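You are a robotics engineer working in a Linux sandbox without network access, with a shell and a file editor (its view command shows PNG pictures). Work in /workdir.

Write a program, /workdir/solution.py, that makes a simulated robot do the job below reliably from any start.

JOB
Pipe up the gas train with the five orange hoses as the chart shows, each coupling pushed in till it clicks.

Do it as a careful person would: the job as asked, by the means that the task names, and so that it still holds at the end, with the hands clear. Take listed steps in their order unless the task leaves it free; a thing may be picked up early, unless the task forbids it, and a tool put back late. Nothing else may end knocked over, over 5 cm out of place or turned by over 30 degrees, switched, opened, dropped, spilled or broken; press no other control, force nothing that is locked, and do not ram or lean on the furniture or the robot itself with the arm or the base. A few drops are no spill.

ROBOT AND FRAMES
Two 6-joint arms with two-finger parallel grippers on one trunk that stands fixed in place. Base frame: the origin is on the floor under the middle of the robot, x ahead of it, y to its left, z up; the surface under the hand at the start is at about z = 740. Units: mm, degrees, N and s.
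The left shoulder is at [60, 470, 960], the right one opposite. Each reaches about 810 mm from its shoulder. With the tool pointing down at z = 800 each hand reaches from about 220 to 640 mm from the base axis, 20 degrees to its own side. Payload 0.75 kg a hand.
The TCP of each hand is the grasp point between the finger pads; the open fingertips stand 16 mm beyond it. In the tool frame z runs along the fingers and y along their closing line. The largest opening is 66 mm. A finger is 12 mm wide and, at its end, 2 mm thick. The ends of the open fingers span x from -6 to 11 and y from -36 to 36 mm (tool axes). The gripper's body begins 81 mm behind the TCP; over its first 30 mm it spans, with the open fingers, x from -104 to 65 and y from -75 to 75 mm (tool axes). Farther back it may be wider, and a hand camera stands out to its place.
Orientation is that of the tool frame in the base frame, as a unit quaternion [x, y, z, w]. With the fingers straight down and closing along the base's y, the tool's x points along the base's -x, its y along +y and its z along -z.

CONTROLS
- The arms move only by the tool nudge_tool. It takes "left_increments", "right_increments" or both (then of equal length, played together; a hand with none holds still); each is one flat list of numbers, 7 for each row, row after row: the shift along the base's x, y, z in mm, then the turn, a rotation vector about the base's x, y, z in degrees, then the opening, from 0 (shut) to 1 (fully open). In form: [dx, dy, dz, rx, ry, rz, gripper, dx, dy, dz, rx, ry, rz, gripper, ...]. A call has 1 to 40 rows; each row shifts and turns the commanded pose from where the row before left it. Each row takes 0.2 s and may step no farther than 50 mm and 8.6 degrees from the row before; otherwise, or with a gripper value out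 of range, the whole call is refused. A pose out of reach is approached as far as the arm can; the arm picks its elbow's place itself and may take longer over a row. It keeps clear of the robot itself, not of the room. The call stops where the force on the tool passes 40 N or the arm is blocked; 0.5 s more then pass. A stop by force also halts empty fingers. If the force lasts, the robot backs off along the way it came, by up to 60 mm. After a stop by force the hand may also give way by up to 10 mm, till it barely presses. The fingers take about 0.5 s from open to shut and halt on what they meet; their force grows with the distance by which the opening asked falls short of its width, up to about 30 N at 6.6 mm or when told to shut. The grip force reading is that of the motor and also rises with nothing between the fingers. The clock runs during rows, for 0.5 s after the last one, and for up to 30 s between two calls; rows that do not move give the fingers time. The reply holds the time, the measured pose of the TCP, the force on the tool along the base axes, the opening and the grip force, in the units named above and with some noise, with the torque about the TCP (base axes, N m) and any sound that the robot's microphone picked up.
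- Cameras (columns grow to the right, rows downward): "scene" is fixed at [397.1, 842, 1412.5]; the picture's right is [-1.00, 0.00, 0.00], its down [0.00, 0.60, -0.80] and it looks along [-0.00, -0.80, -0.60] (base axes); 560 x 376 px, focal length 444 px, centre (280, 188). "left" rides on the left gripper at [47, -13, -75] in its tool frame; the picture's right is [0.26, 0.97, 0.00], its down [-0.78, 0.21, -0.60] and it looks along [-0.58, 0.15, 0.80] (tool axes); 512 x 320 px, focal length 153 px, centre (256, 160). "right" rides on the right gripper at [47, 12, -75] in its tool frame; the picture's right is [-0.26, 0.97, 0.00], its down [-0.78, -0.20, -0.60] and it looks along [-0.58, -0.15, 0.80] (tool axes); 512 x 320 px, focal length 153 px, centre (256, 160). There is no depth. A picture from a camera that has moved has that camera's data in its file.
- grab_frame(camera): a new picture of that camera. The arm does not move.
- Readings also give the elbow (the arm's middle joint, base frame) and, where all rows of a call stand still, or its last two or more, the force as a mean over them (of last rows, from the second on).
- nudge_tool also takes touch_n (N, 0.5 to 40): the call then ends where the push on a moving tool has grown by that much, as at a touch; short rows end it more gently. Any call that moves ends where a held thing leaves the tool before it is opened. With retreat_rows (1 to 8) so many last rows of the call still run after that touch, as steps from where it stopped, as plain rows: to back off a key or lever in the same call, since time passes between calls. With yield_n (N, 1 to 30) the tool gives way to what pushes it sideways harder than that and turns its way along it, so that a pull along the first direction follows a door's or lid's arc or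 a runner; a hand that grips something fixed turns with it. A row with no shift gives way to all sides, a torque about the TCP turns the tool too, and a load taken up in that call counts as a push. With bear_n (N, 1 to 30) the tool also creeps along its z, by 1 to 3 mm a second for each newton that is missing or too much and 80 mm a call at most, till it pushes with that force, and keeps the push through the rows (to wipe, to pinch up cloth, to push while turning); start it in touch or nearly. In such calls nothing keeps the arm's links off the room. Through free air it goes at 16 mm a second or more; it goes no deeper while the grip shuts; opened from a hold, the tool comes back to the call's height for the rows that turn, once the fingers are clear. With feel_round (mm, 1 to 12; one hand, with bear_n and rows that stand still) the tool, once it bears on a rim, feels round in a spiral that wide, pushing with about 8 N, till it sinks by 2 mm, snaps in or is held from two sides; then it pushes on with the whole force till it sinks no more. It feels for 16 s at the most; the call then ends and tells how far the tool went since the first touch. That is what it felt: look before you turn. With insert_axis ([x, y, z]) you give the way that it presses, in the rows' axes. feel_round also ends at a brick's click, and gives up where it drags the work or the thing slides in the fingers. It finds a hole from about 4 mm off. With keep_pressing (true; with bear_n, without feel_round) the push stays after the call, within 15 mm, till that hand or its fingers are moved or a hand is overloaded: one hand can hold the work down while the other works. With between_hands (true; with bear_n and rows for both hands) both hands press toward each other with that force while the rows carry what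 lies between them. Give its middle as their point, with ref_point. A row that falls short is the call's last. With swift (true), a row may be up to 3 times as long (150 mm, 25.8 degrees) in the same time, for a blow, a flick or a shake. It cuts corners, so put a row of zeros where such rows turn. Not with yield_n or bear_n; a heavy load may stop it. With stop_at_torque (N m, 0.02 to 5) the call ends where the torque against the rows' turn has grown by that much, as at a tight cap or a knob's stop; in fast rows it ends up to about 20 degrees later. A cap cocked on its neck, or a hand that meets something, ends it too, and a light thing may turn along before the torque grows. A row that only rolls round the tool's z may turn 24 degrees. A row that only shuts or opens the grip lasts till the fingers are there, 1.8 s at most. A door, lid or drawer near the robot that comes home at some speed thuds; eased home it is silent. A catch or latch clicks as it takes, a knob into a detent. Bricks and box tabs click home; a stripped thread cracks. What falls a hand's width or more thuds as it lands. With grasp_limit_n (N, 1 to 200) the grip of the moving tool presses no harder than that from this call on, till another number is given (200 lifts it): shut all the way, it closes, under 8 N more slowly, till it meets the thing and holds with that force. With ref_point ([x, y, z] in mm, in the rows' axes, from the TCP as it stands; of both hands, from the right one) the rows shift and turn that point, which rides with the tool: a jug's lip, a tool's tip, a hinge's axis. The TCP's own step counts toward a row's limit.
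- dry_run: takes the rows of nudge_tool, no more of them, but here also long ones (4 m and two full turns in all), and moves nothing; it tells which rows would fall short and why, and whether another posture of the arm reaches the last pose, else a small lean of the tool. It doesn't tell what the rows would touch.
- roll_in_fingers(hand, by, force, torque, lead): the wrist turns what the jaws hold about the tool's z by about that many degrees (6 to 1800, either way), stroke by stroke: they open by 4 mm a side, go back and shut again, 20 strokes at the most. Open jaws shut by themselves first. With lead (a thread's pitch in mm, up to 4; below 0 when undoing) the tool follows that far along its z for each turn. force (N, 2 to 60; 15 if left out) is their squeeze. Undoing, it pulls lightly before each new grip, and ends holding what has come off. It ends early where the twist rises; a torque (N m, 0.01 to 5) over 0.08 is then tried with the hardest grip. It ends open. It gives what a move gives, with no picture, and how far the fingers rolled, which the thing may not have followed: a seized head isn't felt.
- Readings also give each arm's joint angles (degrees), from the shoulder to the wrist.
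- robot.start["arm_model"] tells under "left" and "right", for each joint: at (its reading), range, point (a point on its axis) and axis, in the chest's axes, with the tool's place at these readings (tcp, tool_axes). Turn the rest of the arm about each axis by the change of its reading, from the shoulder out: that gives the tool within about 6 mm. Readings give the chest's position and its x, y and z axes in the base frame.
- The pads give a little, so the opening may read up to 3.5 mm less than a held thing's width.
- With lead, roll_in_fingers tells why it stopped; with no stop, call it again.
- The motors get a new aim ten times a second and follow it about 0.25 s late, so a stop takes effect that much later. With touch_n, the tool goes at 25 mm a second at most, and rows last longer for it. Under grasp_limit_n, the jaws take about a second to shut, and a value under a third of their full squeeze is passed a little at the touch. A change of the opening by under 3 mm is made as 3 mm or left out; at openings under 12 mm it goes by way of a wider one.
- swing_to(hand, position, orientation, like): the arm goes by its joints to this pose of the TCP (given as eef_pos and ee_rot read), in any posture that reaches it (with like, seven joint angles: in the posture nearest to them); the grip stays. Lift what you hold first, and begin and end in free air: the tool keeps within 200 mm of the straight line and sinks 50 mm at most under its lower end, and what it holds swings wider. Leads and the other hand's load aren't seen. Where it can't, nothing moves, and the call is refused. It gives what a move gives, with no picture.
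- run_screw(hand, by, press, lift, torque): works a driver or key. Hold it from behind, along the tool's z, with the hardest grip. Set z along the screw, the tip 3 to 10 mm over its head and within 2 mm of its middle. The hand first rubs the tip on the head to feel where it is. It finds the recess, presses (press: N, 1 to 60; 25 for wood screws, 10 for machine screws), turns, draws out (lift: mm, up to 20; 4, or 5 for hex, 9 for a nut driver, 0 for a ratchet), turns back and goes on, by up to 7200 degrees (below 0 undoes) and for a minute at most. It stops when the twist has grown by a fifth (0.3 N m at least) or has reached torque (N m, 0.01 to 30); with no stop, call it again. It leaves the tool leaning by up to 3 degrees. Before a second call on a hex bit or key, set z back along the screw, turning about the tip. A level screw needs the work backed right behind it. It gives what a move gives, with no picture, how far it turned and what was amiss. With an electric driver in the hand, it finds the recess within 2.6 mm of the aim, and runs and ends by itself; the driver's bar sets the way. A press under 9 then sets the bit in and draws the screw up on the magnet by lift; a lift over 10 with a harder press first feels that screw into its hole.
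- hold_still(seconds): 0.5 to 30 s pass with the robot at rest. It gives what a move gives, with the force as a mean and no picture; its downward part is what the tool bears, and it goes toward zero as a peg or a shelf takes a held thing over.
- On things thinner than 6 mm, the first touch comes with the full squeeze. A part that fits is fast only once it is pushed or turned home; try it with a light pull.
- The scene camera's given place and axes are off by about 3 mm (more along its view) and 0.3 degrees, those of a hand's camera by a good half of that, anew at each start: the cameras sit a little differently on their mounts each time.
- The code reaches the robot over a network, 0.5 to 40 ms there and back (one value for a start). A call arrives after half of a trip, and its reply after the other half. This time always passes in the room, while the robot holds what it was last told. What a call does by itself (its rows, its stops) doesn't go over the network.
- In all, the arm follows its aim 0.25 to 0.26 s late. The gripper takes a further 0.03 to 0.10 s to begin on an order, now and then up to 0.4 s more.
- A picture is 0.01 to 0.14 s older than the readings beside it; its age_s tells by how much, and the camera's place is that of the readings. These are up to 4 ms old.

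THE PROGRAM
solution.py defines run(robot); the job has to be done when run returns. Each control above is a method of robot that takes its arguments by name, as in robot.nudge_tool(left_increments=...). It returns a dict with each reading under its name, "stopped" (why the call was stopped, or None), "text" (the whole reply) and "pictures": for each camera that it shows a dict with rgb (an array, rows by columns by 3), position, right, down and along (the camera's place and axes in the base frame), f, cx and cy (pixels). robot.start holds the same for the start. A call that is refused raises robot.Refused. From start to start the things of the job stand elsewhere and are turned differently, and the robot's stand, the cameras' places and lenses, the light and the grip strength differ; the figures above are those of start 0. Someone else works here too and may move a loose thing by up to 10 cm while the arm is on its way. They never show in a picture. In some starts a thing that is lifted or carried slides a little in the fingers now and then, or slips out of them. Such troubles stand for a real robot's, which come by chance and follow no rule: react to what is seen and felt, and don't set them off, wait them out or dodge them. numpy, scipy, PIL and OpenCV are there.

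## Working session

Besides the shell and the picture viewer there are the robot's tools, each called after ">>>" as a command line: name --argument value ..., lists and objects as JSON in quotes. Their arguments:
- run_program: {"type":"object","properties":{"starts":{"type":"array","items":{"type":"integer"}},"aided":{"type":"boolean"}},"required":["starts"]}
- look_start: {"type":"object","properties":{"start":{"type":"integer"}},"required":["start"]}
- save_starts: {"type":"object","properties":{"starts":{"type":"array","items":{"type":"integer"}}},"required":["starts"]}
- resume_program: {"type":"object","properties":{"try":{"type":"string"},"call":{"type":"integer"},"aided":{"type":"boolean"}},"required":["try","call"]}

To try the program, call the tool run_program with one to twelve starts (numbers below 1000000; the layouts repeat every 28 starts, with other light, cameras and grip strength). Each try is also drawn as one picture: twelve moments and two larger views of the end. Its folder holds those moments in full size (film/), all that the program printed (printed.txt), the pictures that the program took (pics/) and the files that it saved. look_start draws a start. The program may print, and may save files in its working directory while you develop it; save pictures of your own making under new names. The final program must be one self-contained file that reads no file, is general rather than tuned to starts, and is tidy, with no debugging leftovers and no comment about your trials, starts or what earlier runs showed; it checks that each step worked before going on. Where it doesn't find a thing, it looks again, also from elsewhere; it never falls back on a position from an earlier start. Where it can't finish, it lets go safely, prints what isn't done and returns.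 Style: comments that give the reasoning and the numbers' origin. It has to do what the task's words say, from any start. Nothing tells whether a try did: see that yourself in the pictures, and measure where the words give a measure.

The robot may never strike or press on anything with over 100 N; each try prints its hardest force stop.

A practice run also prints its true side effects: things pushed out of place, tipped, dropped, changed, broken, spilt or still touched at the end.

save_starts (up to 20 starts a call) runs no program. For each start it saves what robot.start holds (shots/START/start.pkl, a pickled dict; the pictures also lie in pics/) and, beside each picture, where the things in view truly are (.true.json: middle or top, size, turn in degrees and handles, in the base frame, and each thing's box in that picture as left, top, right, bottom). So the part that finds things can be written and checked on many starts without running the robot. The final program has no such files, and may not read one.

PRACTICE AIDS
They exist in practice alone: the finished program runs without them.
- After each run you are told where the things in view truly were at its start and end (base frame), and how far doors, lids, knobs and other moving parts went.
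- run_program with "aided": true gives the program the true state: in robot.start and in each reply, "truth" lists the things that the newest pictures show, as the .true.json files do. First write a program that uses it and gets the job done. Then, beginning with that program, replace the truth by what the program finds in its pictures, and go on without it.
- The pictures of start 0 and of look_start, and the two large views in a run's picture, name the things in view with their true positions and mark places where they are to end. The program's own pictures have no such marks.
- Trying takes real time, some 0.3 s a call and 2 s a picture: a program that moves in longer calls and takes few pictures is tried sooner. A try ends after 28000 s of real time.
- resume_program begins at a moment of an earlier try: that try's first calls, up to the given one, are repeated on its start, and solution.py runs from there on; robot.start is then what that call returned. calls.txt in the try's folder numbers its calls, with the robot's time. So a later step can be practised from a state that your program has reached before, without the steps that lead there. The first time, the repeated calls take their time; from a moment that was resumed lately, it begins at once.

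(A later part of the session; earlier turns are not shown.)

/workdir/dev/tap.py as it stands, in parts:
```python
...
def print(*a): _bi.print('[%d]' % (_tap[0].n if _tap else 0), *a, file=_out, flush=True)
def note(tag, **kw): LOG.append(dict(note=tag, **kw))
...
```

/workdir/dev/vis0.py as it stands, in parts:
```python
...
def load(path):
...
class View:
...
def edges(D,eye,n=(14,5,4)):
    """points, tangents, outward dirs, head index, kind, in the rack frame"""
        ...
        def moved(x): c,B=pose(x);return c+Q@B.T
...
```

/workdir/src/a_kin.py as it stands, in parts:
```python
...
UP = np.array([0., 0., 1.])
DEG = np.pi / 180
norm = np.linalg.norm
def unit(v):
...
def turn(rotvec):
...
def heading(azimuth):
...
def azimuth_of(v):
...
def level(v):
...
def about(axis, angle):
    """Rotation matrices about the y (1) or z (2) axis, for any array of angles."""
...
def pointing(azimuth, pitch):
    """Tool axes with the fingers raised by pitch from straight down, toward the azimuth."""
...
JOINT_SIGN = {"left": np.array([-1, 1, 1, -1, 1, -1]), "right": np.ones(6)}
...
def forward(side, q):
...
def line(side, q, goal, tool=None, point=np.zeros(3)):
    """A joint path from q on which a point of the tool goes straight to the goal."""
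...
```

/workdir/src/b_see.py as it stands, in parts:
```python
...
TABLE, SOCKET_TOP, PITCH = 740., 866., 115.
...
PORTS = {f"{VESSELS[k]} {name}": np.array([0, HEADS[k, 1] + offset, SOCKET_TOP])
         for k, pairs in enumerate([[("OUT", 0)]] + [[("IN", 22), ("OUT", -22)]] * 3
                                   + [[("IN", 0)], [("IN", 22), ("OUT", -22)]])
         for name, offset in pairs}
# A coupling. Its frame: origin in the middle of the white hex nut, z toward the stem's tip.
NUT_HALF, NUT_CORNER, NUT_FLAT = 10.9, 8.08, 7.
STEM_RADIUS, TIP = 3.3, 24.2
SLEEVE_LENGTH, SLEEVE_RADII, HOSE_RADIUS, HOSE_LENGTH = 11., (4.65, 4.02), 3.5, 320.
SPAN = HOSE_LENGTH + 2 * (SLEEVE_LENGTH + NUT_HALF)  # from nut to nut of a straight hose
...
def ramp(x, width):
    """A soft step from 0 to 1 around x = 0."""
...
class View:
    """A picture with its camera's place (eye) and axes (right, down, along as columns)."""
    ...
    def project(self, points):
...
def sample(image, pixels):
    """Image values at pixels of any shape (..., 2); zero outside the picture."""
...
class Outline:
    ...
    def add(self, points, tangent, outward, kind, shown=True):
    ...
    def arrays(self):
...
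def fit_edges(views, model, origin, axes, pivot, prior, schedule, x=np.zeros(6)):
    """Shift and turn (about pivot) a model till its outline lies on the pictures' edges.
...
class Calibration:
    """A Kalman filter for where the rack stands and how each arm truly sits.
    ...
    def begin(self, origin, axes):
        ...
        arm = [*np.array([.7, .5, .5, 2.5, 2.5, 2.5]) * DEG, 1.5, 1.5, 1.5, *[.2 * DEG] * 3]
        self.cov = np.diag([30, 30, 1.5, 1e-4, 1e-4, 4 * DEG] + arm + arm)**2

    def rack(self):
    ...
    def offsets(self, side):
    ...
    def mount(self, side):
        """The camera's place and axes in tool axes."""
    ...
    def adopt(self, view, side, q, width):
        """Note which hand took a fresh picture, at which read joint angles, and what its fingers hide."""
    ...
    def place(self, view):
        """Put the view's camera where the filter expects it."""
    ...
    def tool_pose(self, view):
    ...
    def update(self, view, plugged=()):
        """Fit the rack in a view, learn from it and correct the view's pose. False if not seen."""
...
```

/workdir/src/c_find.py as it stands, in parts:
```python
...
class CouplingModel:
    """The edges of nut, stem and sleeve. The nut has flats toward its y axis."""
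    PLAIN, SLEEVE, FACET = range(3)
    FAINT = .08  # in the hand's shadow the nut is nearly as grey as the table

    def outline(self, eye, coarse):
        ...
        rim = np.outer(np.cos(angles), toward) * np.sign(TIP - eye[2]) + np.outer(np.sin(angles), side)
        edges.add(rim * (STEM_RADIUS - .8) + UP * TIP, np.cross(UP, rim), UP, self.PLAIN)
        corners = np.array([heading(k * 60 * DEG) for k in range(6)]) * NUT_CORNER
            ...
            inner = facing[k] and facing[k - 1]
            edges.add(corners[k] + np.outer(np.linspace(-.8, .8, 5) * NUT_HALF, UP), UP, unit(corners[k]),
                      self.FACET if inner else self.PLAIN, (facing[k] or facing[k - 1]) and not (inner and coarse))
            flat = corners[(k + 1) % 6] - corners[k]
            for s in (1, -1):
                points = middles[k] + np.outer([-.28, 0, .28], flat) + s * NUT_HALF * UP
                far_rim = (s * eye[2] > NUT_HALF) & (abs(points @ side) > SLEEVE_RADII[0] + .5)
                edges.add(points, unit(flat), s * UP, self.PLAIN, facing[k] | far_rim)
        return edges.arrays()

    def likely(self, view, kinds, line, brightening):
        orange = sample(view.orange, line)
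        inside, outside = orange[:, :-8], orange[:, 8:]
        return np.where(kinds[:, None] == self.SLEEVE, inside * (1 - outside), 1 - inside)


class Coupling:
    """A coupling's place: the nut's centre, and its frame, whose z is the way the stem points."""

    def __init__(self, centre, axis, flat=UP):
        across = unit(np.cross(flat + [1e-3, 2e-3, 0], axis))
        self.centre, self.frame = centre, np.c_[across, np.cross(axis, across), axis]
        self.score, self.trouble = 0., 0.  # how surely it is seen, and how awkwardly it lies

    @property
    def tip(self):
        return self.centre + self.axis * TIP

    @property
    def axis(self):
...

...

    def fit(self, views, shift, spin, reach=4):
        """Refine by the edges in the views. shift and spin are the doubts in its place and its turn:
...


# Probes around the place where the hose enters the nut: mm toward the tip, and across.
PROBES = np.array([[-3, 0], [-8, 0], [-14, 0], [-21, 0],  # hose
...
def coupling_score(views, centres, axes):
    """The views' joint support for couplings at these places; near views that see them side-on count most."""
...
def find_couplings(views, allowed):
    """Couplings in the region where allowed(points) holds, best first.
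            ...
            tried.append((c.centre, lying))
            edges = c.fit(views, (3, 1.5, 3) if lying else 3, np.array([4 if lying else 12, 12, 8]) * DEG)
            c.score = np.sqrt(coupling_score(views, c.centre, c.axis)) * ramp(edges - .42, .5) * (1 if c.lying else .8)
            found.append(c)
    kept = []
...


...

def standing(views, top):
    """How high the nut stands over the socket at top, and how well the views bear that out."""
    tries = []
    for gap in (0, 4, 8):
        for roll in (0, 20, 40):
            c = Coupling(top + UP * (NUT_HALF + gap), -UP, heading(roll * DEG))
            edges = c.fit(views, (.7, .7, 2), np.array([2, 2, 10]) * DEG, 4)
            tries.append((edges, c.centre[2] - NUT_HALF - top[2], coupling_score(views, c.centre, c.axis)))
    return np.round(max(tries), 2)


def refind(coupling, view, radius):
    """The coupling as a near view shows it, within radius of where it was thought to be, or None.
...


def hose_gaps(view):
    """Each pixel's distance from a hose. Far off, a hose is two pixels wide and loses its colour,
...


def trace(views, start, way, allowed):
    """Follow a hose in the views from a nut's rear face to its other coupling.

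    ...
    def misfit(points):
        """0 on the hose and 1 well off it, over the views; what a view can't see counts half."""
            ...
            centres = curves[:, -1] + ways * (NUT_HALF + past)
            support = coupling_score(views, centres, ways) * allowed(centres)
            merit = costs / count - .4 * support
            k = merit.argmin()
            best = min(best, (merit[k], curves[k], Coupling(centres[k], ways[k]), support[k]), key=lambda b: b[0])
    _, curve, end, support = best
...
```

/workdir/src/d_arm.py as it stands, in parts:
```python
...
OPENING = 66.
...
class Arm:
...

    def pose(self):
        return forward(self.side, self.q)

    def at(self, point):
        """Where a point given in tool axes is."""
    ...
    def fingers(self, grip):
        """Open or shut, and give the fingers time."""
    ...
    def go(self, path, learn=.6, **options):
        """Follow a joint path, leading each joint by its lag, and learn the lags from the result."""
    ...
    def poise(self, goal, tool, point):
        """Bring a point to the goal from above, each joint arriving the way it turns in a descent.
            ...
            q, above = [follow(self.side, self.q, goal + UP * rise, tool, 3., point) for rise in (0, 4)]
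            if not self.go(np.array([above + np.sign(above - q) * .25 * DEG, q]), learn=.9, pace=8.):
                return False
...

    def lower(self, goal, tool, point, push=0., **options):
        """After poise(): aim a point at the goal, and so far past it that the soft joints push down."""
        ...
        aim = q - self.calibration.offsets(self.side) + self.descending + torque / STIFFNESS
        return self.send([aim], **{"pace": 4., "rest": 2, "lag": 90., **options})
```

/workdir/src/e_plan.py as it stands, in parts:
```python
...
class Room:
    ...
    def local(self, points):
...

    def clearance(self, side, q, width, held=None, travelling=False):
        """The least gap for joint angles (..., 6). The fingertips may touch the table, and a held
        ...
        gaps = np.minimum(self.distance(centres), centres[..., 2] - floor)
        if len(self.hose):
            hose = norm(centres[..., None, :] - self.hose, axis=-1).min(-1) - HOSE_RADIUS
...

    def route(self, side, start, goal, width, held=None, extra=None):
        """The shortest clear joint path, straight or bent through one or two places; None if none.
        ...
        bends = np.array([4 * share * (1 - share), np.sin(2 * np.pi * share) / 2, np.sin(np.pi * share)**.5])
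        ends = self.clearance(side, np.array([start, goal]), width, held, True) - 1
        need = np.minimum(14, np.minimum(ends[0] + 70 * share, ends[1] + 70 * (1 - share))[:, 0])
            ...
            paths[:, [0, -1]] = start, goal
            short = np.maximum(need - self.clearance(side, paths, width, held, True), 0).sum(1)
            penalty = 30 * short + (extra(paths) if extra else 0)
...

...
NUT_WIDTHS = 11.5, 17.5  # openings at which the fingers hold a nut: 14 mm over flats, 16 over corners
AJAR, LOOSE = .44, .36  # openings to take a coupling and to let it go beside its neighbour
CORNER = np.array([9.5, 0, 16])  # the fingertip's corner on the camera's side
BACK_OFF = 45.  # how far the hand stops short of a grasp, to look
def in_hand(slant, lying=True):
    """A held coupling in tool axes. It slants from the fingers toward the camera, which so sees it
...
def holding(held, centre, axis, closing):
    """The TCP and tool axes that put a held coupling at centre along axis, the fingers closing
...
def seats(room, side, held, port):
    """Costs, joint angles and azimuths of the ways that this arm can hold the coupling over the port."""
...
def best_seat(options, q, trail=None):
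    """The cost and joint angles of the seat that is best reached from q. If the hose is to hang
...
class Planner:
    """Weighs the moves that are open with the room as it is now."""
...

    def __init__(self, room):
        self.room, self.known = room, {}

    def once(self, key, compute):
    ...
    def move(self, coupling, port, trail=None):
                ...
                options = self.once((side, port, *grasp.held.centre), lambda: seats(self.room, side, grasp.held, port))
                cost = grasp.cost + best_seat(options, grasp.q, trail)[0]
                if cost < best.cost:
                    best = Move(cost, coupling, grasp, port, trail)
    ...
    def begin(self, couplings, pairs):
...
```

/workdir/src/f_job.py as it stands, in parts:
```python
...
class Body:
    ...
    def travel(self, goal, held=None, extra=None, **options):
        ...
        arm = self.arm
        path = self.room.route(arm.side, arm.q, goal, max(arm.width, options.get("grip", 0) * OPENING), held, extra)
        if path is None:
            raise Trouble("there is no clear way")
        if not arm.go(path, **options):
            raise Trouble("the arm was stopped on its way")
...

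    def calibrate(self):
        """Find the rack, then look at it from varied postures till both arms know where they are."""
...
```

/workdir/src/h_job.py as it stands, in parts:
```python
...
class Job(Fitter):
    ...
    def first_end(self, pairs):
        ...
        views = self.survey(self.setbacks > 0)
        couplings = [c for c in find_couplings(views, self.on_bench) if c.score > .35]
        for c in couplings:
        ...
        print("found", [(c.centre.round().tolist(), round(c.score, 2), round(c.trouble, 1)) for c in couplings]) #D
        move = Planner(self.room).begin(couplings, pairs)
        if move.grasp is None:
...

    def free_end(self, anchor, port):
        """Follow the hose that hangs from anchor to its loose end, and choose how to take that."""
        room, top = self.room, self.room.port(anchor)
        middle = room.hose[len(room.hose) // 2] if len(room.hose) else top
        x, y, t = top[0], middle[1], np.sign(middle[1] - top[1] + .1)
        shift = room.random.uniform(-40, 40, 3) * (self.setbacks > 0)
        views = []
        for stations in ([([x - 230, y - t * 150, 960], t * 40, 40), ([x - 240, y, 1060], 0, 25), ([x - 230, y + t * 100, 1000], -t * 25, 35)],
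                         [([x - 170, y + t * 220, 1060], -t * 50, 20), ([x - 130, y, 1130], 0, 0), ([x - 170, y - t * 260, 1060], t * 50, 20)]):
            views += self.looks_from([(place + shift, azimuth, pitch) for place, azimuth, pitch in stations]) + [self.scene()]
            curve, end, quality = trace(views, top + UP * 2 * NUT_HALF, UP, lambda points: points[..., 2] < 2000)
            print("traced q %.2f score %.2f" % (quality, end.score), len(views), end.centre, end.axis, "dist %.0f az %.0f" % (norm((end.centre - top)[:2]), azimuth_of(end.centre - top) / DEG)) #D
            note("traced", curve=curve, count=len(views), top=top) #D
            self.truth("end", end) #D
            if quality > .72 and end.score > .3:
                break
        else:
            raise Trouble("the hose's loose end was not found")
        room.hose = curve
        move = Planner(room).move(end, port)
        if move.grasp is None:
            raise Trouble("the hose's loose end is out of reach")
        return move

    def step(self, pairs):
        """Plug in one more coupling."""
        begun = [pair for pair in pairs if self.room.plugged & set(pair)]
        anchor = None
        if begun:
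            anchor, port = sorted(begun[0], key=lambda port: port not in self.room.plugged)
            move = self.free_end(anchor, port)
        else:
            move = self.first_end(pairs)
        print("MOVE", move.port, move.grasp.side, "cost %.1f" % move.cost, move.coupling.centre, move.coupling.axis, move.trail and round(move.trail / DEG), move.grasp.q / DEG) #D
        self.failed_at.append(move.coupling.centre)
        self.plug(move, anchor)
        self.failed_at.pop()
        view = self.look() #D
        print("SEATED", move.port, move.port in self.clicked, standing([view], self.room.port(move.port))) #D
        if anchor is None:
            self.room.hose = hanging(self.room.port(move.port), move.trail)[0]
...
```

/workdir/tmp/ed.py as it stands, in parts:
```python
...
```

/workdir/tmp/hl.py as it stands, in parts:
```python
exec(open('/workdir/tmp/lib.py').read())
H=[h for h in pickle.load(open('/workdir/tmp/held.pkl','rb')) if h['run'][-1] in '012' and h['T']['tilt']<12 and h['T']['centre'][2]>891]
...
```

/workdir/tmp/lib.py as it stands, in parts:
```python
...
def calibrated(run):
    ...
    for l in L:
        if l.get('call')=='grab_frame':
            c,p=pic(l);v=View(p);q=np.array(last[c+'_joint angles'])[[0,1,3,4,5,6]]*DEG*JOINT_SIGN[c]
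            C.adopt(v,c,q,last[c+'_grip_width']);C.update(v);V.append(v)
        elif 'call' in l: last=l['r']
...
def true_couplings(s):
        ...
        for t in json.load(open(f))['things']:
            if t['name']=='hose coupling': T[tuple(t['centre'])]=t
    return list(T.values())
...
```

```bash
cd /workdir; cat > tmp/e.py <<'E'
exec(open('/workdir/tmp/ed.py').read())
sub('a_kin.py','''NUT_HALF, NUT_CORNER, NUT_FLAT = 10.9, 8.08, 7.
STEM_RADIUS, TIP = 3.3, 24.2
SLEEVE_LENGTH, SLEEVE_RADII, HOSE_RADIUS, HOSE_LENGTH = 11., (4.65, 4.02), 3.5, 320.''','''NUT_HALF, NUT_CORNER, NUT_FLAT, NUT_BEVEL = 11.1, 8.05, 7., .8
STEM_RADIUS, TIP = 3.3, 23.8
SLEEVE_LENGTH, SLEEVE_RADII, HOSE_RADIUS, HOSE_LENGTH = 11., (4.7, 3.9), 3.5, 320.''')
sub('c_find.py','PLAIN, SLEEVE, FACET = range(3)','PLAIN, SLEEVE, BEVEL, REAR = range(4)')
sub('c_find.py','(STEM_RADIUS - .8)','(STEM_RADIUS - .7)')
between('c_find.py','''            edges.add(corners[k] + np.outer''','class Coupling:','''            edges.add(corners[k] + np.outer(np.linspace(-.8, .8, 5) * NUT_HALF, UP), UP, unit(corners[k]),
                      self.PLAIN, (facing[k] or facing[k - 1]) and not (inner and coarse))
            flat = unit(corners[(k + 1) % 6] - corners[k])
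            points = middles[k] + np.outer([-2.3, 0, 2.3], flat)
            free = abs(points @ side) > SLEEVE_RADII[0] + .5
            edges.add(points + UP * NUT_HALF, flat, UP, self.PLAIN, facing[k] | free & (eye[2] > NUT_HALF))
            edges.add(points - UP * (NUT_HALF - NUT_BEVEL), flat, -UP, self.BEVEL, facing[k] and not coarse)
            edges.add(points * (1 - NUT_BEVEL / NUT_FLAT) - UP * NUT_HALF, flat, -UP, self.REAR,
                      free & ~facing[k] if eye[2] < -NUT_HALF else facing[k])
        return edges.arrays()

    def likely(self, view, kinds, line, brightening):
        """The nut's rear bevel catches the light. Taking one of its edges for the other would
        misjudge the nut's length, and so its distance, by 2 per cent."""
        orange = sample(view.orange, line)
        inside, outside, kinds = orange[:, :-8], orange[:, 8:], kinds[:, None]
        return np.select([kinds == self.SLEEVE, kinds == self.BEVEL, kinds == self.REAR],
                         [inside * (1 - outside), brightening > 0, brightening < 0], 1 - inside)


''')
E
python tmp/e.py; cat > tmp/rc.py <<'E'
exec(open('/workdir/tmp/lib.py').read())
def replay(run,sz,nmax=70):
    L=loadlog(run); S=[l['before'] for l in L if l.get('n',0)>12 and l.get('before')][0]['cal']
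    C=Calibration.__new__(Calibration); C.mounts=S['mounts']; C.begin(*S['guess']); C.cov[2,2]=sz**2
    last=None; E=[]; k=0; prev=None; TB=[]
    for l in L:
        if l.get('call')=='grab_frame':
            c,p=pic(l)
            if c=='scene': continue
            q=np.array(last[c+'_joint angles'])[[0,1,3,4,5,6]]*DEG*JOINT_SIGN[c]
            if prev is not None and abs(q-prev).max()<3*DEG: continue
            prev=q; v=View(p); C.adopt(v,c,q,last[c+'_grip_width']); a=C.tool_pose(v)[0]-C.rack()[0]
            ok=C.update(v,l['before']['room']['plugged']); k+=1
            if ok and k>8: b=C.tool_pose(v)[0]; E.append(np.r_[b-C.rack()[0]-a,b[2]])
            if k>nmax: break
        elif 'call' in l: last=l['r']
    E=np.array(E); low=E[:,3]<830
    print(run,sz,'rack',C.rack()[0],'rms',np.sqrt((E[:,:3]**2).mean(0)),'low',low.sum(),E[low,:3].mean(0),E[low,:3].std(0),'off',C.offsets('left')/DEG,C.offsets('right')/DEG)
for run in sys.argv[1:]:
    for sz in (1.5,.01): replay(run,sz)
E
time python tmp/rc.py 019_start0 019_start1 019_start2 019_start3
```

```text
019_start0 1.5 rack [551.46  49.51   2.86] rms [0.31 0.31 0.38] low 5 [0.25 0.01 0.12] [0.29 0.57 0.37] off [-0.72 -0.33 -0.07 -0.85 -0.83 -1.29] [-0.2  -0.14  0.05 -2.67  3.85  2.68]
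019_start0 0.01 rack [551.5   49.64   0.  ] rms [0.34 0.34 0.37] low 5 [ 0.09 -0.17  0.14] [0.12 0.62 0.5 ] off [-0.72 -0.05 -0.09 -0.86 -0.89 -1.35] [-0.2   0.08  0.01 -2.65  3.81  2.77]
019_start1 1.5 rack [549.51  67.74  -1.28] rms [0.4  0.34 0.54] low 2 [ 0.53  0.54 -0.03] [0.41 1.08 0.71] off [ 0.7   0.32 -0.05  0.74  3.21  3.39] [ 1.86  0.82 -0.71 -2.85 -0.12 -3.53]
019_start1 0.01 rack [549.66  67.63  -0.  ] rms [0.39 0.27 0.57] low 2 [0.64 0.19 0.13] [0.52 0.72 0.47] off [ 0.7   0.21 -0.04  0.76  3.21  3.43] [ 1.84  0.69 -0.68 -2.87 -0.13 -3.58]
019_start2 1.5 rack [557.96  67.6    3.41] rms [0.28 0.26 0.17] low 0 [nan nan nan] [nan nan nan] off [ 0.03  0.16 -0.81  2.43  1.85  2.6 ] [ 0.73 -0.    0.16 -0.83 -2.61  1.41]
019_start2 0.01 rack [557.41  67.12   0.  ] rms [0.3  0.29 0.13] low 0 [nan nan nan] [nan nan nan] off [-0.02  0.49 -0.87  2.43  1.82  2.51] [ 0.73  0.08  0.36 -0.77 -2.75  1.52]
019_start3 1.5 rack [501.86 -91.31   0.37] rms [0.27 0.29 0.26] low 0 [nan nan nan] [nan nan nan] off [ 0.58 -0.17  0.21 -1.98  0.67  3.53] [-0.62  0.16 -0.13  0.93  1.59  0.77]
019_start3 0.01 rack [501.86 -91.35   0.  ] rms [0.27 0.29 0.25] low 0 [nan nan nan] [nan nan nan] off [ 0.58 -0.14  0.21 -1.97  0.65  3.53] [-0.62  0.21 -0.14  0.93  1.59  0.79]Traceback (most recent call last):
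  File "/workdir/tmp/e.py", line 2, in <module>
    sub('a_kin.py','''NUT_HALF, NUT_CORNER, NUT_FLAT = 10.9, 8.08, 7.
    ~~~^^^^^^^^^^^^^^^^^^^^^^^^^^^^^^^^^^^^^^^^^^^^^^^^^^^^^^^^^^^^^^
    STEM_RADIUS, TIP = 3.3, 24.2
    ^^^^^^^^^^^^^^^^^^^^^^^^^^^^
    SLEEVE_LENGTH, SLEEVE_RADII, HOSE_RADIUS, HOSE_LENGTH = 11., (4.65, 4.02), 3.5, 320.''','''NUT_HALF, NUT_CORNER, NUT_FLAT, NUT_BEVEL = 11.1, 8.05, 7., .8
    ^^^^^^^^^^^^^^^^^^^^^^^^^^^^^^^^^^^^^^^^^^^^^^^^^^^^^^^^^^^^^^^^^^^^^^^^^^^^^^^^^^^^^^^^^^^^^^^^^^^^^^^^^^^^^^^^^^^^^^^^^^^^^^^^^^^^^^^^^^^^^^^^^^^^^^^^^
    STEM_RADIUS, TIP = 3.3, 23.8
    ^^^^^^^^^^^^^^^^^^^^^^^^^^^^
    SLEEVE_LENGTH, SLEEVE_RADII, HOSE_RADIUS, HOSE_LENGTH = 11., (4.7, 3.9), 3.5, 320.''')
    ^^^^^^^^^^^^^^^^^^^^^^^^^^^^^^^^^^^^^^^^^^^^^^^^^^^^^^^^^^^^^^^^^^^^^^^^^^^^^^^^^^^^^^
  File "<string>", line 3, in sub
AssertionError: ('/workdir/src/a_kin.py', 'NUT_HALF, NUT_CORNER, NUT_FLAT = 10.9, 8.08, 7.\nSTEM_RADIUS, TIP = 3.3, 24.2\nSLEEVE_LENGTH, SLEEVE_RADII, HOSE_RADIUS, HOSE_LENGTH = 11., (4.65, 4.02), 3.5, 320.', 0)
/workdir/tmp/rc.py:18: RuntimeWarning: Mean of empty slice.
  print(run,sz,'rack',C.rack()[0],'rms',np.sqrt((E[:,:3]**2).mean(0)),'low',low.sum(),E[low,:3].mean(0),E[low,:3].std(0),'off',C.offsets('left')/DEG,C.offsets('right')/DEG)
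numpy/_core/_methods.py:136: RuntimeWarning: invalid value encountered in divide
  ret = um.true_divide(
numpy/_core/_methods.py:222: RuntimeWarning: Degrees of freedom <= 0 for slice
  ret = _var(a, axis=axis, dtype=dtype, out=out, ddof=ddof,
numpy/_core/_methods.py:180: RuntimeWarning: invalid value encountered in divide
  arrmean = um.true_divide(arrmean, div, out=arrmean,
numpy/_core/_methods.py:211: RuntimeWarning: invalid value encountered in divide
  ret = um.true_divide(

real	0m26.717s
user	0m25.312s
sys	0m0.618s
```

```bash
cd /workdir; sed -i "s/^sub('a_kin.py'/sub('b_see.py'/" tmp/e.py; python tmp/e.py; cat > tmp/e.py <<'E'
exec(open('/workdir/tmp/ed.py').read())
sub('b_see.py','np.diag([30, 30, 1.5, 1e-4, 1e-4, 4 * DEG]','np.diag([30, 30, .01, 1e-4, 1e-4, 4 * DEG]')
between('c_find.py','    def fit(self, views','# Probes around','''    def moved(self, origin, axes):
        """The same coupling, given in a frame that has this origin and these axes."""
        return Coupling(origin + axes @ self.centre, axes @ self.axis, axes @ self.frame[:, 1])

    def within(self, origin, axes):
        return self.moved(-origin @ axes, axes.T)

    def fit(self, views, shift, spin, reach=4, axes=np.eye(3)):
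        """A copy refined by the edges in the views; its score is the share of edges found. shift and
        spin (degrees) are the doubts in its place and turn: one number, or one for each of the axes."""
        prior = np.zeros((6, 6))
        prior[:3, :3] = axes * np.square(shift) @ axes.T
        prior[3:, 3:] = axes * np.square(spin) @ axes.T * DEG**2 + np.outer(self.axis, self.axis) * (6 * DEG)**2
        schedule = [step for step in [(9, 4.5), (6, 2.5), (4, 1.5), (3, .8), (2, .5), (2, .5)] if step[0] <= reach]
        x, _, _, found = fit_edges(views, CouplingModel(), self.centre, self.frame, self.centre, prior, schedule)
        fitted = Coupling(self.centre + x[:3], *(turn(x[3:]) @ self.frame).T[:0:-1])
        fitted.score = found.mean() if len(found) else 0.
        return fitted

    def fit_any_roll(self, *how):
        """The same where it is not known which way the nut's flats face."""
        return surest(Coupling(self.centre, self.axis, turn(self.axis * roll * DEG) @ self.frame[:, 1]).fit(*how)
                      for roll in (0, 15, 30, 45))

    def laid(self):
        """Flat on the table, if it seems nearly so: the table tells better than a picture."""
        if abs(self.centre[2] - TABLE - NUT_FLAT) > 4 or abs(self.axis[2]) > .2:
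            return self
        return Coupling(self.centre * [1, 1, 0] + UP * (TABLE + NUT_FLAT), level(self.axis))


def surest(couplings):
    return max(couplings, key=lambda c: c.score, default=None)


''')
sub('c_find.py','''            edges = c.fit(views, (3, 1.5, 3) if lying else 3, np.array([4 if lying else 12, 12, 8]) * DEG)
            c.score = np.sqrt(coupling_score(views, c.centre, c.axis)) * ramp(edges - .42, .5) * (1 if c.lying else .8)
''','''            c = c.fit(views, (3, 3, 1.5), (4, 4, 12)) if lying else c.fit_any_roll(views, 3, 12)
            c.score = np.sqrt(coupling_score(views, c.centre, c.axis)) * ramp(c.score - .4, .5) * (1 if c.lying else .8)
''')
between('c_find.py','def standing(','def refind(','''def standing(views, top):
    """How high a nut stands over the socket at top, or None if the views show none there."""
    c = surest(Coupling(top + UP * (NUT_HALF + gap), -UP, heading(0)).fit_any_roll(views, (.7, .7, 2), 2) for gap in (0, 4, 8))
    sleeve = c.centre + np.outer(NUT_HALF + np.array([4, 7, 10]), UP)
    orange = np.max([sample(view.orange, view.project(sleeve)).mean() for view in views])
    print("   standing %.2f orange %.2f gap %.1f" % (c.score, orange, c.centre[2] - NUT_HALF - top[2])) #D
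    return c.centre[2] - NUT_HALF - top[2] if c.score > .3 and orange > .4 else None


''')
between('c_find.py','''    tries = []
    for centre, axis, spin, handicap''','def hose_gaps','''    tries, doubts = [], np.c_[side, np.cross(normal, side), normal]
    for c, spin, handicap in ((coupling, 3, 0), (Coupling(centres[best], axes[best], coupling.frame[:, 1]), 8, .06)):
        c = c.laid().fit_any_roll([view], (2.5, 2.5, 1), (2, 2, spin), 6, doubts)
        support = coupling_score([view], c.centre, c.axis)
        c.score = (c.score + .5 * support - handicap) * (support > .08)
        tries.append(c)
    best = surest(tries)
    print("   refind %.2f" % scores.max(), [round(c.score, 2) for c in tries], best.centre - coupling.centre, best.axis, coupling.axis) #D
    return best if best.score > .5 else None


''')
sub('c_find.py','def trace(views, start, way, allowed):','def trace(views, start, way):')
sub('c_find.py','coupling_score(views, centres, ways) * allowed(centres)','coupling_score(views, centres, ways)')
between('c_find.py','            best = min(best, (merit[k]',None,'''            best = min(best, (merit[k], curves[k], Coupling(centres[k], ways[k])), key=lambda b: b[0])
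    return best[1], best[2].fit(views, 3, 8), 1 - misfit(best[1]).mean()
''')
# arm
sub('d_arm.py','''            if not self.go(np.array([above + np.sign(above - q) * .25 * DEG, q]), learn=.9, pace=8.):''','''            back = np.sign(above - q + .02 * DEG) * .25 * DEG  # the waist stands still, so it may go either way
            if not self.go(np.array([above + back, q]), learn=.9, pace=8.):''')
sub('d_arm.py','"lag": 90.,','"lag": np.inf,')
sub('d_arm.py','''    def pose(self):''','''    @property
    def clicked(self):
        return "snap" in self.heard or "click" in self.heard

    def pose(self):''')
# planner
sub('e_plan.py','''    def __init__(self, room):
        self.room, self.known = room, {}
''','''    def __init__(self, room, whim=0.):
        self.room, self.known, self.whim = room, {}, whim  # whim: chance costs, so as not to repeat what failed
''')
sub('e_plan.py','''                cost = grasp.cost + best_seat(options, grasp.q, trail)[0]
''','''                cost = grasp.cost + best_seat(options, grasp.q, trail)[0] + self.whim * self.room.random.random()
''')
sub('f_job.py','''        path = self.room.route(arm.side, arm.q, goal, max(arm.width, options.get("grip", 0) * OPENING), held, extra)
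        if path is None:
            raise Trouble("there is no clear way")
''','''        width = max(arm.width, options.get("grip", 0) * OPENING)
        for mind_hose in (True, True, False):  # at worst a hanging hose may be brushed aside
            path = self.room.route(arm.side, arm.q, goal, width, held, extra, mind_hose)
            if path is not None:
                break
        else:
            raise Trouble("there is no clear way")
''')
sub('e_plan.py','def clearance(self, side, q, width, held=None, travelling=False):','def clearance(self, side, q, width, held=None, travelling=False, mind_hose=True):')
sub('e_plan.py','        if len(self.hose):','        if mind_hose and len(self.hose):')
sub('e_plan.py','def route(self, side, start, goal, width, held=None, extra=None):','def route(self, side, start, goal, width, held=None, extra=None, mind_hose=True):')
sub('e_plan.py','width, held, True) - 1','width, held, True, mind_hose) - 1')
sub('e_plan.py','paths, width, held, True), 0)','paths, width, held, True, mind_hose), 0)')
sub('f_job.py','''    def calibrate(self):''','''    def close_up(self, point):
        """Up to two near views of a point, from sides at least 50 degrees apart."""
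        views, taken = [], []
        for azimuth in sorted(range(-90, 91, 15), key=lambda azimuth: abs(abs(azimuth) - 30) + self.room.random.uniform(0, 10)):
            if len(views) < 2 and all(abs(azimuth - other) >= 50 for other in taken):
                for distance, pitch in ((90, 50), (110, 35), (130, 15)):
                    new = self.looks_from([(point - pointing(azimuth * DEG, pitch * DEG)[:, 2] * distance, azimuth, pitch)])
                    if new:
                        views, taken = views + new, taken + [azimuth]
                        break
        return views

    def calibrate(self):''')
E
python tmp/e.py
cat > src/g_plug.py <<'E'


# ---------------------------------------------------------------- one coupling

class Fitter(Body):
    """Takes a coupling, carries it to a socket and pushes it home."""

    def __init__(self, robot):
        super().__init__(robot)
        self.held = None  # the coupling in tool axes, as last seen in free air
        self.taken_at = None  # the joint angles at which the fingers shut
        self.home = set()  # the ports whose coupling is latched

    def pick(self, coupling, grasp):
        """Take the coupling, looking again on the way: it may have been moved."""
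        arm, held = self.use(grasp.side), grasp.held
        tcp, tool = forward(arm.side, grasp.q)
        self.travel(line(arm.side, grasp.q, tcp - tool[:, 2] * BACK_OFF)[-1], grip=AJAR, rest=2)
        for back, radius in ((12, 24), (0, 8), (0, 6)):
            view = self.look()
            self.calibration.place(view)
            seen = refind(coupling, view, radius)
            if seen is None and back:
                raise Trouble("the coupling is not where it was")
            coupling = (seen or coupling).laid()  # close up, the fingers' shadow may hide it
            self.truth("pick", coupling) #D
            tool = holding(held, coupling.centre, coupling.axis, tool[:, 1])[1]
            if norm(arm.at(held.centre) - coupling.centre) < 2:
                break
            if not arm.move(coupling.centre - tool[:, 2] * back, tool, held.centre, None if back else 1.5, pace=20.):
                raise Trouble("the hand was stopped while reaching")
        held = coupling.within(*arm.pose())
        arm.fingers(0.)
        self.held, self.taken_at = Coupling(held.centre * [1, 0, 1], unit(held.axis * [1, 0, 1]), held.frame[:, 1]), arm.q
        print("   closed", arm.width, held.centre, "slant %.1f" % (np.arctan2(held.axis[0], held.axis[2]) / DEG)) #D
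        self.check_grip()

    def check_grip(self):
        if not NUT_WIDTHS[0] < self.arm.width < NUT_WIDTHS[1]:
            raise Trouble("the nut is not between the fingers")

    def see_held(self, view, free=True):
        """The coupling in tool axes as the view shows it; it may have slid or swung between the pads.
        Near the socket its edges run into the ring's, so there only a plain change is believed."""
        self.check_grip()
        pose, held = self.calibration.tool_pose(view), self.held
        tries = []
        for slide, swing in ((0, 0), (5, 0), (-5, 0), (0, 14), (0, -14), (10, 0), (-10, 0)):
            guess = Coupling(held.centre + held.axis * slide, about(1, swing * DEG) @ held.axis, held.frame[:, 1])
            tries.append(guess.moved(*pose).fit([view], 2.5, 4, 6))
            tries[-1].score -= .03 * bool(slide or swing)
        seen = surest(tries).fit_any_roll([view], 2, 4, 3)
        sight = about(2, azimuth_of(seen.centre - view.eye))
        unchanged = held.moved(*pose).fit([view], (.2, .6, .5), (1.5, .5, .5), 3, sight)
        if free or seen.score > unchanged.score + .08:
            self.held = seen.within(*pose)
        else:
            seen = unchanged
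        self.truth("held", seen) #D
        found = seen.within(*pose); print("   held", seen is unchanged, "%.2f" % seen.score, [round(c.score, 2) for c in tries], found.centre, "slant %.1f side %.1f" % (np.arctan2(found.axis[0], found.axis[2]) / DEG, found.axis[1] / DEG)) #D
        note("held", centre=seen.centre, frame=seen.frame) #D
        if seen.score < .3:
            raise Trouble("the coupling does not show in the hand")
        return seen.within(*pose)

    def carry(self, port, trail=None, anchor=None):
        """Bring the held coupling upright over the port. trail is the azimuth in which the hose
        should hang, anchor the port that holds its other end."""
        arm, room, tcp = self.arm, self.room, self.arm.pose()[0]
        back = -self.calibration.rack()[1][:, 0]
        if not arm.move(tcp + UP * (40 if anchor else 70) + back * np.clip(room.local(tcp)[0] + 130, 0, 40), pace=25.):
            raise Trouble("the hose is caught")
        held = self.see_held(self.look())
        q = best_seat(seats(room, arm.side, held, port), arm.q, trail)[1]
        if q is None:
            raise Trouble("the port cannot be reached with this grip")
        top, tool = room.port(port), forward(arm.side, q)[1]
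        before = line(arm.side, q, top + UP * 32 + back * 65, point=held.tip)[-1]
        print("   seat az %.0f" % (azimuth_of(tool[:, 2]) / DEG), q / DEG, "from", arm.q / DEG) #D

        def strain(paths):
            """A cost for going high, or farther from the anchor than the hose allows with ease."""
            tcp = forward(arm.side, paths)[0]
            tight = np.maximum(norm(tcp - room.port(anchor) - UP * 35, axis=-1) - 270, 0) if anchor else 0
            return 3 * (tight + np.maximum(tcp[..., 2] - 1000, 0)).sum(-1)

        if trail is not None:
            # Held high and leaning, the coupling lets its hose fall over to that side.
            lean = turn(np.cross(UP, heading(trail)) * 26 * DEG)
            self.travel(line(arm.side, before, top + UP * 70 + back * 100, lean @ tool, held.tip)[-1], held, strain, pace=25., rest=3)
            self.check_grip()
        self.travel(before, held, strain, pace=25., rest=2)
        held = self.see_held(self.look())
        if not arm.move(top + UP * 12, self.upright(held), held.tip, pace=15.):
            raise Trouble("the hand was stopped near the port")

    def upright(self, held):
        """The tool axes, near the present ones, at which the held coupling points straight down."""
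        tool = self.arm.pose()[1]
        return turn(np.cross(tool @ held.axis, -UP)) @ tool

    def line_up(self, port):
        """Steer the stem to 3 mm over the socket, seeing both in one picture. Returns the coupling in
        tool axes, and where the arm's readings put its tip when that is in the socket's mouth."""
        arm = self.arm
        for _ in range(6):
            view = self.look()
            tcp, tool = self.calibration.tool_pose(view)
            held = self.see_held(view, free=(tcp + tool @ self.held.tip)[2] > self.room.port(port)[2] + 7)
            miss = tcp + tool @ held.tip - self.room.port(port)
            mouth, tilt = arm.at(held.tip) - miss, norm((tool @ held.axis)[:2])
            az = azimuth_of(tool[:, 2]); print("   sight", view.pinned, np.round(view.fit, 2), "miss", miss @ about(2, az), "tilt", (tool @ held.axis @ about(2, az))[:2] / DEG, "fk-seen", arm.pose()[0] - tcp) #D
            if view.pinned and norm(miss[:2]) < 2 and 1 < miss[2] < 6 and tilt < 3 * DEG:
                return held, mouth
            if not arm.poise(mouth + UP * 3, self.upright(held), held.tip):
                break
        raise Trouble("the stem could not be lined up")

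    def feel_for_bore(self, held, mouth):
        """Set the stem down on the likeliest spots till it sinks in; returns the tool's axes then.
        The camera looks nearly level, so its aim is good to 0.6 mm across the line of sight but only
        to 1.5 mm along it. That is mostly an unseen tilt, which the hand makes up for at each spot."""
        arm, upright = self.arm, self.upright(held)
        frame = about(2, azimuth_of(mouth - arm.at(self.calibration.mount(arm.side)[0])))
        spots = np.mgrid[-7:7.1:.25, -2.5:2.6:.25, 0:1].reshape(3, -1).T
        chance = np.exp(-.5 * ((spots / [1.7, .6, 1])**2).sum(1))
        catches = np.exp(-(norm(spots[:, None] - spots, axis=2) / 1.3)**4)  # the rounded tip finds its way
        for _ in range(7):
            offset = spots[(catches @ chance).argmax()]
            spot, tool = mouth + frame @ offset, turn(-frame[:, 1] * .7 * offset[0] / TIP) @ upright
            if not arm.poise(spot + UP * 2.5, tool, held.tip):
                break
            poised = (arm.at(held.tip) - mouth) @ frame
            for aim, reached in ((5, 1.3), (11, 3.5)):
                arm.lower(spot - UP * aim, tool, held.tip)
                self.check_grip()
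                print("   spot", offset[:2], "poised", poised, "landed", (arm.at(held.tip) - mouth) @ frame, arm.force @ frame) #D
                if (mouth - arm.at(held.tip))[2] < reached:
                    break
            else:
                return tool
            chance *= 1 - .9 * catches[norm((spots - poised)[:, :2], axis=1).argmin()]
            arm.move(arm.at(held.tip) * [1, 1, 0] + UP * (mouth[2] + 3), tool, held.tip, pace=6., learn=0)
        return None

    def push(self, point, tool, forces, lowest, sway=False):
        """Push a point of the tool down, harder step by step, till the latch clicks. A coupling that
        leans by 5 degrees may jam; with sway, the hand then levers it to and fro under the load."""
        arm, start, ahead = self.arm, self.arm.at(point), level(tool[:, 2])

        def gives(force, aside=0):
            arm.lower(np.r_[(start + ahead * aside)[:2], arm.at(point)[2]], tool, point, force)
            frame = about(2, azimuth_of(ahead)); print("   push %.0f %.0f" % (force, aside), (arm.at(point) - start) @ frame, arm.force @ frame, arm.heard) #D
            return arm.clicked or arm.stopped or arm.at(point)[2] < lowest

        for force in forces:
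            if gives(force):
                break
            if sway and (norm(arm.force) > 35 or force == forces[-1]):  # at 40 N a call is stopped
                any(gives(force - 3, way * aside) for way in (1, -1) for aside in range(2, 15, 2)
                    if way * (arm.at(point) - start) @ ahead < 3 and norm(arm.force) < 38)
                break
        arm.lower(arm.at(point), arm.pose()[1], point, pace=15., rest=1)

    def push_from_behind(self, port, gap, view):
        """Shut on the sleeve and push on the nut's rear face, which takes no friction."""
        arm, tool = self.arm, self.arm.pose()[1]
        rear = self.room.port(port) + UP * 2 * NUT_HALF + arm.pose()[0] - self.calibration.tool_pose(view)[0]
        goal = rear + UP * (gap + 3) + level(tool[:, 2]) * 3.5
        if arm.move(goal + UP * 2, tool, CORNER, pace=15.) and arm.poise(goal, tool, CORNER):
            arm.fingers(0.)
            print("   behind", gap, arm.width) #D
            if 4 < arm.width < NUT_WIDTHS[0]:
                tip = CORNER + (rear - UP * (NUT_HALF + TIP - gap) - goal) @ tool
                self.push(tip, tool, np.arange(9, 32, 2.5), arm.at(tip)[2] - gap - 7, sway=True)
        self.let_go()

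    def let_go(self):
        """Open and draw back from a socket, level so as to leave the coupling alone."""
        arm = self.arm
        arm.fingers(LOOSE)
        self.held = None
        tcp, tool = arm.pose()
        arm.move(tcp - level(tool[:, 2]) * 35 + UP * 6, pace=15.)

    def step_back(self):
        tcp, tool = self.arm.pose()
        self.arm.move(tcp - level(tool[:, 2]) * 30 - self.calibration.rack()[1][:, 0] * 30 + UP * 15, pace=25.)

    def face(self, port):
        """Bring an empty hand before a port, from a side chosen partly by chance."""
        options = [(cost + self.room.random.uniform(0, 1.5), side, q) for side in self.arms
                   for cost, q, _ in zip(*seats(self.room, side, in_hand(62 * DEG, False), port))]
        if not options:
            raise Trouble("the port cannot be reached")
        _, side, q = min(options, key=lambda option: option[0])
        arm, (tcp, tool) = self.use(side), forward(side, q)
        self.travel(line(side, q, tcp - level(tool[:, 2]) * 65 - self.calibration.rack()[1][:, 0] * 30)[-1], grip=LOOSE)
        arm.go(line(side, q, tcp - level(tool[:, 2]) * 40 - UP * 10)[-1:], pace=20.)
        arm.heard = ""

    def seat(self, port, facing=False):
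        """See to it that the coupling in this port is home. Short of its latch it stands 4 to 7 mm proud."""
        missed = 0
        for attempt in range(6):
            if not facing:
                self.face(port)
            view = self.look()
            gap = standing([view], self.room.port(port))
            if gap is not None and gap >= (3 if self.arm.clicked else 2):
                self.arm.heard = ""
                self.push_from_behind(port, gap, view)
                gap = standing([self.look()], self.room.port(port))
            self.truth("seat", Coupling(self.room.port(port) + UP * NUT_HALF, -UP)) #D
            self.step_back()
            if self.arm.clicked if gap is None else gap < (3 if self.arm.clicked else 2):
                print("SEATED", port, self.arm.clicked, gap, attempt) #D
                return self.home.add(port)
            facing, missed = False, missed + (gap is None)
            if missed == 2:
                self.room.plugged.discard(port)
                raise Trouble("the coupling has come out of its socket")
        raise Trouble("the coupling does not latch")

    def plug(self, move, anchor=None):
        self.pick(move.coupling, move.grasp)
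        arm, self.room.hose = self.arm, self.room.hose[:0]
        self.carry(move.port, move.trail, anchor)
        for _ in range(4):
            held, mouth = self.line_up(move.port)
            tool, arm.heard = self.feel_for_bore(held, mouth), ""
            if tool is not None:
                # The pads' friction carries a good half of their squeeze; home is 13 mm in.
                self.push(held.tip, tool, np.linspace(.16, .48, 5) * arm.squeeze, mouth[2] - 16)
                if (mouth - arm.at(held.tip))[2] > 6:
                    break
            arm.move(mouth + UP * 12, None, held.tip, pace=10.)
        else:
            raise Trouble("the socket's bore was not found")
        self.room.plugged.add(move.port)
        self.let_go()
        self.seat(move.port, facing=True)

    def put_down(self):
        """After trouble: lay what is still held where it was taken, open and draw back."""
        arm = self.arm
        if self.held is not None and arm.width > 2 and norm(arm.pose()[0] - forward(arm.side, self.taken_at)[0]) > 15:
            tcp, tool = forward(arm.side, self.taken_at)
            arm.move(arm.pose()[0] + UP * 15, pace=15.)
            path = self.room.route(arm.side, arm.q, line(arm.side, self.taken_at, tcp + UP * 50)[-1], arm.width, self.held)
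            if path is not None and arm.go(path, pace=25.):
                arm.move(tcp + UP * 8, tool, pace=15., touch_n=12)
        if arm.grip < 1:
            arm.fingers(AJAR)
            tcp, tool = arm.pose()
            arm.move(tcp - tool[:, 2] * BACK_OFF + UP * 10, pace=20.)
        self.held = None
E
cat > tmp/e.py <<'E'
exec(open('/workdir/tmp/ed.py').read())
between('h_job.py','    def free_end(',None,'''    def free_end(self, anchor, port):
        """Follow the hose that hangs from anchor to its loose end, and choose how to take that."""
        room, top = self.room, self.room.port(anchor)
        middle = room.hose[len(room.hose) // 2] if len(room.hose) else top
        x, y, t = top[0], middle[1], np.sign(middle[1] - top[1] + .1)
        shift = room.random.uniform(-40, 40, 3) * (self.setbacks > 0)
        views = []
        for stations in ([([x - 230, y - t * 150, 960], t * 40, 40), ([x - 240, y, 1060], 0, 25), ([x - 230, y + t * 100, 1000], -t * 25, 35)],
                         [([x - 170, y + t * 220, 1060], -t * 50, 20), ([x - 130, y, 1130], 0, 0), ([x - 170, y - t * 260, 1060], t * 50, 20)]):
            views += self.looks_from([(place + shift, azimuth, pitch) for place, azimuth, pitch in stations]) + [self.scene()]
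            room.hose, guess, quality = trace(views, top + UP * 2 * NUT_HALF, UP)
            print("traced q %.2f" % quality, len(views), guess.centre, guess.axis, "dist %.0f az %.0f" % (norm((guess.centre - top)[:2]), azimuth_of(guess.centre - top) / DEG)) #D
            note("traced", curve=room.hose, count=len(views), top=top) #D
            near = self.close_up(guess.centre)
            found = find_couplings(near, lambda points: norm(points - guess.centre, axis=-1) < 30) if near else []
            end = surest(c for c in found if norm(c.centre - guess.centre) < 16 and c.axis @ guess.axis > .75)
            print("   close", len(near), [(c.centre.round(1).tolist(), c.axis.round(2).tolist(), round(c.score, 2)) for c in found]) #D
            self.truth("end", end or guess) #D
            if end is not None:
                break
            views += near
        else:
            raise Trouble("the hose's loose end was not found")
        move = Planner(room, self.setbacks).move(end, port)
        if move.grasp is None:
            raise Trouble("the hose's loose end is out of reach")
        return move

    def step(self, pairs):
        """Plug in one more coupling."""
        begun = [pair for pair in pairs if self.room.plugged & set(pair)]
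        anchor = None
        if begun:
            anchor, port = sorted(begun[0], key=lambda port: port not in self.room.plugged)
            move = self.free_end(anchor, port)
        else:
            self.room.hose = self.room.hose[:0]
            move = self.first_end(pairs)
        print("MOVE", move.port, move.grasp.side, "cost %.1f" % move.cost, move.coupling.centre, move.coupling.axis, move.trail and round(move.trail / DEG), move.grasp.q / DEG) #D
        self.failed_at.append(move.coupling.centre)
        self.plug(move, anchor)
        self.failed_at.pop()
        if anchor is None:
            self.room.hose = hanging(self.room.port(move.port), move.trail)[0]

    def pipe_up(self):
        self.calibrate()
        while self.setbacks < 5:
            pairs = [pair for pair in PAIRS if not self.room.plugged >= set(pair)]
            try:
                for port in self.room.plugged - self.home:
                    self.seat(port)
                if not pairs:
                    return
                self.step(pairs)
                self.setbacks = 0
            except (Trouble, self.robot.Refused) as trouble:
                print("Looking again:", trouble)
                self.setbacks += 1
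                self.put_down()


def run(robot):
    job = Job(robot)
    for task in (job.pipe_up, job.park):
        try:
            task()
        except (Trouble, robot.Refused) as trouble:
            print("Stopped:", trouble)
    for port in PORTS:
        if port not in job.home:
            print("Not done:", port)
''')
sub('h_job.py','Planner(self.room).begin','Planner(self.room, self.setbacks).begin')
sub('h_job.py','couplings = [c for c in find_couplings(views, self.on_bench) if c.score > .35]','couplings = [c for c in find_couplings(views, self.on_bench) if c.score > .3]')
E
python tmp/e.py; ./mk.sh; cat > tmp/t10.py <<'E'
exec(open('/workdir/tmp/lib.py').read())
# offline checks on run 019: survey detection, refind, standing
for run in sys.argv[1:]:
    L=loadlog(run); B={l['n']:l['before'] for l in L if 'call' in l}; V=views_of(run); txt=open(f'/workdir/runs/{run}/out.txt').read().splitlines()
    ns=[int(t[1:t.index(']')]) for t in txt if '] found' in t][:2]
    for n in ns:
        vs=[v for v in V if v.n<=n][-4:]; o,A=vs[-1].rack
        for v in vs: v.eye=v.eye-UP*o[2]
        t=time.time(); cs=find_couplings(vs,lambda p:(p[...,0]>185)&(p[...,2]<850)&(p[...,0]<640))
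        T=[t_ for v in vs for t_ in v.truth if t_['name']=='hose coupling' and t_['centre'][2]<800]
        print(run,n,len({tuple(t_['centre']) for t_ in T}),'%.1fs'%(time.time()-t),[(round(float(c.score),2),int(min(norm(c.centre-t_['centre']) for t_ in T)),round(float(c.centre[2]))) for c in cs])
    for t in [t for t in txt if 'SEATED' in t][:4]:
        n=int(t[1:t.index(']')]); port=' '.join(t.split()[2:4]); v=[v for v in V if v.n==n][0]; o,A=v.rack
        print(t); standing([v],o+A@PORTS[port])
        for p in PORTS:
            if p not in B[n]['room']['plugged'] and abs(PORTS[p][1]-PORTS[port][1])<120: print('   empty',end=''); standing([v],o+A@PORTS[p])
E
python tmp/t10.py 019_start0 019_start3 019_start2
```

```text
019_start0 28 10 2.6s [(0.92, 10, 749), (0.91, 7, 748), (0.91, 6, 747), (0.88, 11, 745), (0.87, 9, 748), (0.85, 8, 747), (0.84, 17, 757), (0.83, 6, 747), (0.77, 13, 754), (0.66, 53, 791), (0.64, 9, 749), (0.51, 15, 759), (0.42, 61, 797), (0.32, 54, 796), (0.22, 48, 782)]
019_start0 179 8 2.2s [(0.93, 10, 749), (0.92, 8, 746), (0.9, 12, 746), (0.9, 9, 749), (0.89, 9, 748), (0.84, 10, 747), (0.83, 10, 748), (0.66, 10, 749), (0.42, 59, 795), (0.32, 171, 836), (0.29, 52, 786)]
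[75] SEATED WASHER OUT True [ 0.7 -1.2  0.7]
   standing 0.67 orange 1.00 gap -0.0
   empty   standing 0.53 orange 0.00 gap 10.1
   empty   standing 0.51 orange 0.00 gap 10.1
   empty   standing 0.40 orange 0.00 gap 1.6
[170] SEATED DRYER IN True [ 0.7 -0.2  0.7]
   standing 0.71 orange 1.00 gap -0.2
   empty   standing 0.45 orange 0.00 gap 0.7
   empty   standing 0.46 orange 0.00 gap 0.1
   empty   standing 0.29 orange 0.00 gap -0.6
[512] SEATED BUBBLER IN True [0.6 0.7 0. ]
   standing 0.66 orange 0.67 gap 0.1
   empty   standing 0.26 orange 0.00 gap 1.0
   empty   standing 0.32 orange 0.00 gap -1.6
[558] SEATED FLASK OUT False [ 0.8 -0.2  0.7]
   standing 0.74 orange 1.00 gap -0.3
   empty   standing 0.31 orange 0.00 gap 0.1
019_start3 32 10 1.1s [(0.82, 1, 747), (0.59, 3, 749), (0.44, 6, 747), (0.44, 2, 747), (0.41, 3, 747), (0.4, 16, 758), (0.4, 4, 745), (0.37, 14, 761), (0.35, 64, 810), (0.34, 5, 747), (0.23, 18, 763)]
019_start3 185 10 1.2s [(0.71, 1, 747), (0.56, 6, 751), (0.53, 4, 749), (0.53, 43, 787), (0.5, 3, 747), (0.35, 22, 768), (0.34, 7, 751), (0.32, 8, 752)]
[426] SEATED BUBBLER IN True [0.4 1.  0.6]
   standing 0.37 orange 1.00 gap 0.5
   empty   standing 0.21 orange 0.00 gap 6.8
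   empty   standing 0.21 orange 0.00 gap -2.5
019_start2 32 10 2.1s [(0.79, 7, 749), (0.76, 4, 746), (0.74, 7, 749), (0.68, 7, 746), (0.64, 5, 748), (0.62, 5, 747), (0.6, 4, 747), (0.59, 5, 747), (0.58, 6, 747), (0.52, 6, 747), (0.44, 39, 782)]
019_start2 175 10 1.8s [(0.81, 8, 751), (0.81, 8, 748), (0.8, 8, 749), (0.75, 4, 747), (0.67, 4, 747), (0.66, 5, 749), (0.65, 7, 750), (0.57, 6, 748), (0.51, 49, 789)]
[222] SEATED WASHER IN True [0.6 0.2 0. ]
   standing 0.64 orange 0.00 gap 0.2
   empty   standing 0.55 orange 0.00 gap 1.1
   empty   standing 0.35 orange 0.00 gap -0.3
   empty   standing 0.25 orange 0.00 gap 3.9
```

```bash
cd /workdir; cat > tmp/t11.py <<'E'
exec(open('/workdir/tmp/lib.py').read())
ims=[]
for run,n,port in (('019_start2',222,'WASHER IN'),('019_start0',512,'BUBBLER IN'),('019_start3',426,'BUBBLER IN')):
    v=[v for v in views_of(run) if v.n==n][0]; o,A=v.rack; P=o+A@PORTS[port]+np.outer([26,29,32],UP)
    px=sample(v.image,v.project(P)); print(px, cv2.cvtColor(px[None]/255,cv2.COLOR_RGB2HSV)[0])
    c=v.project(P[0]).astype(int); im=dots(v,P,3); ims.append(im[max(c[1]-80,0)*3:(c[1]+50)*3,max(c[0]-60,0)*3:(c[0]+60)*3])
montage(ims,3,'tmp/a.png')
E
python tmp/t11.py
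```

```text
[[60.08 60.42 66.93]
 [58.8  61.62 66.23]
 [51.12 55.16 60.3 ]] [[237.08   0.1    0.26]
 [217.22   0.11   0.26]
 [213.63   0.15   0.24]]
[[133.54  73.19  42.5 ]
 [132.61  86.46  62.64]
 [ 40.16  34.23  31.97]] [[20.22  0.68  0.52]
 [20.42  0.53  0.52]
 [16.54  0.2   0.16]]
[[115.35  61.95  38.78]
 [110.84  58.38  36.12]
 [113.16  61.28  39.12]] [[18.16  0.66  0.45]
 [17.87  0.67  0.43]
 [17.96  0.65  0.44]]
```

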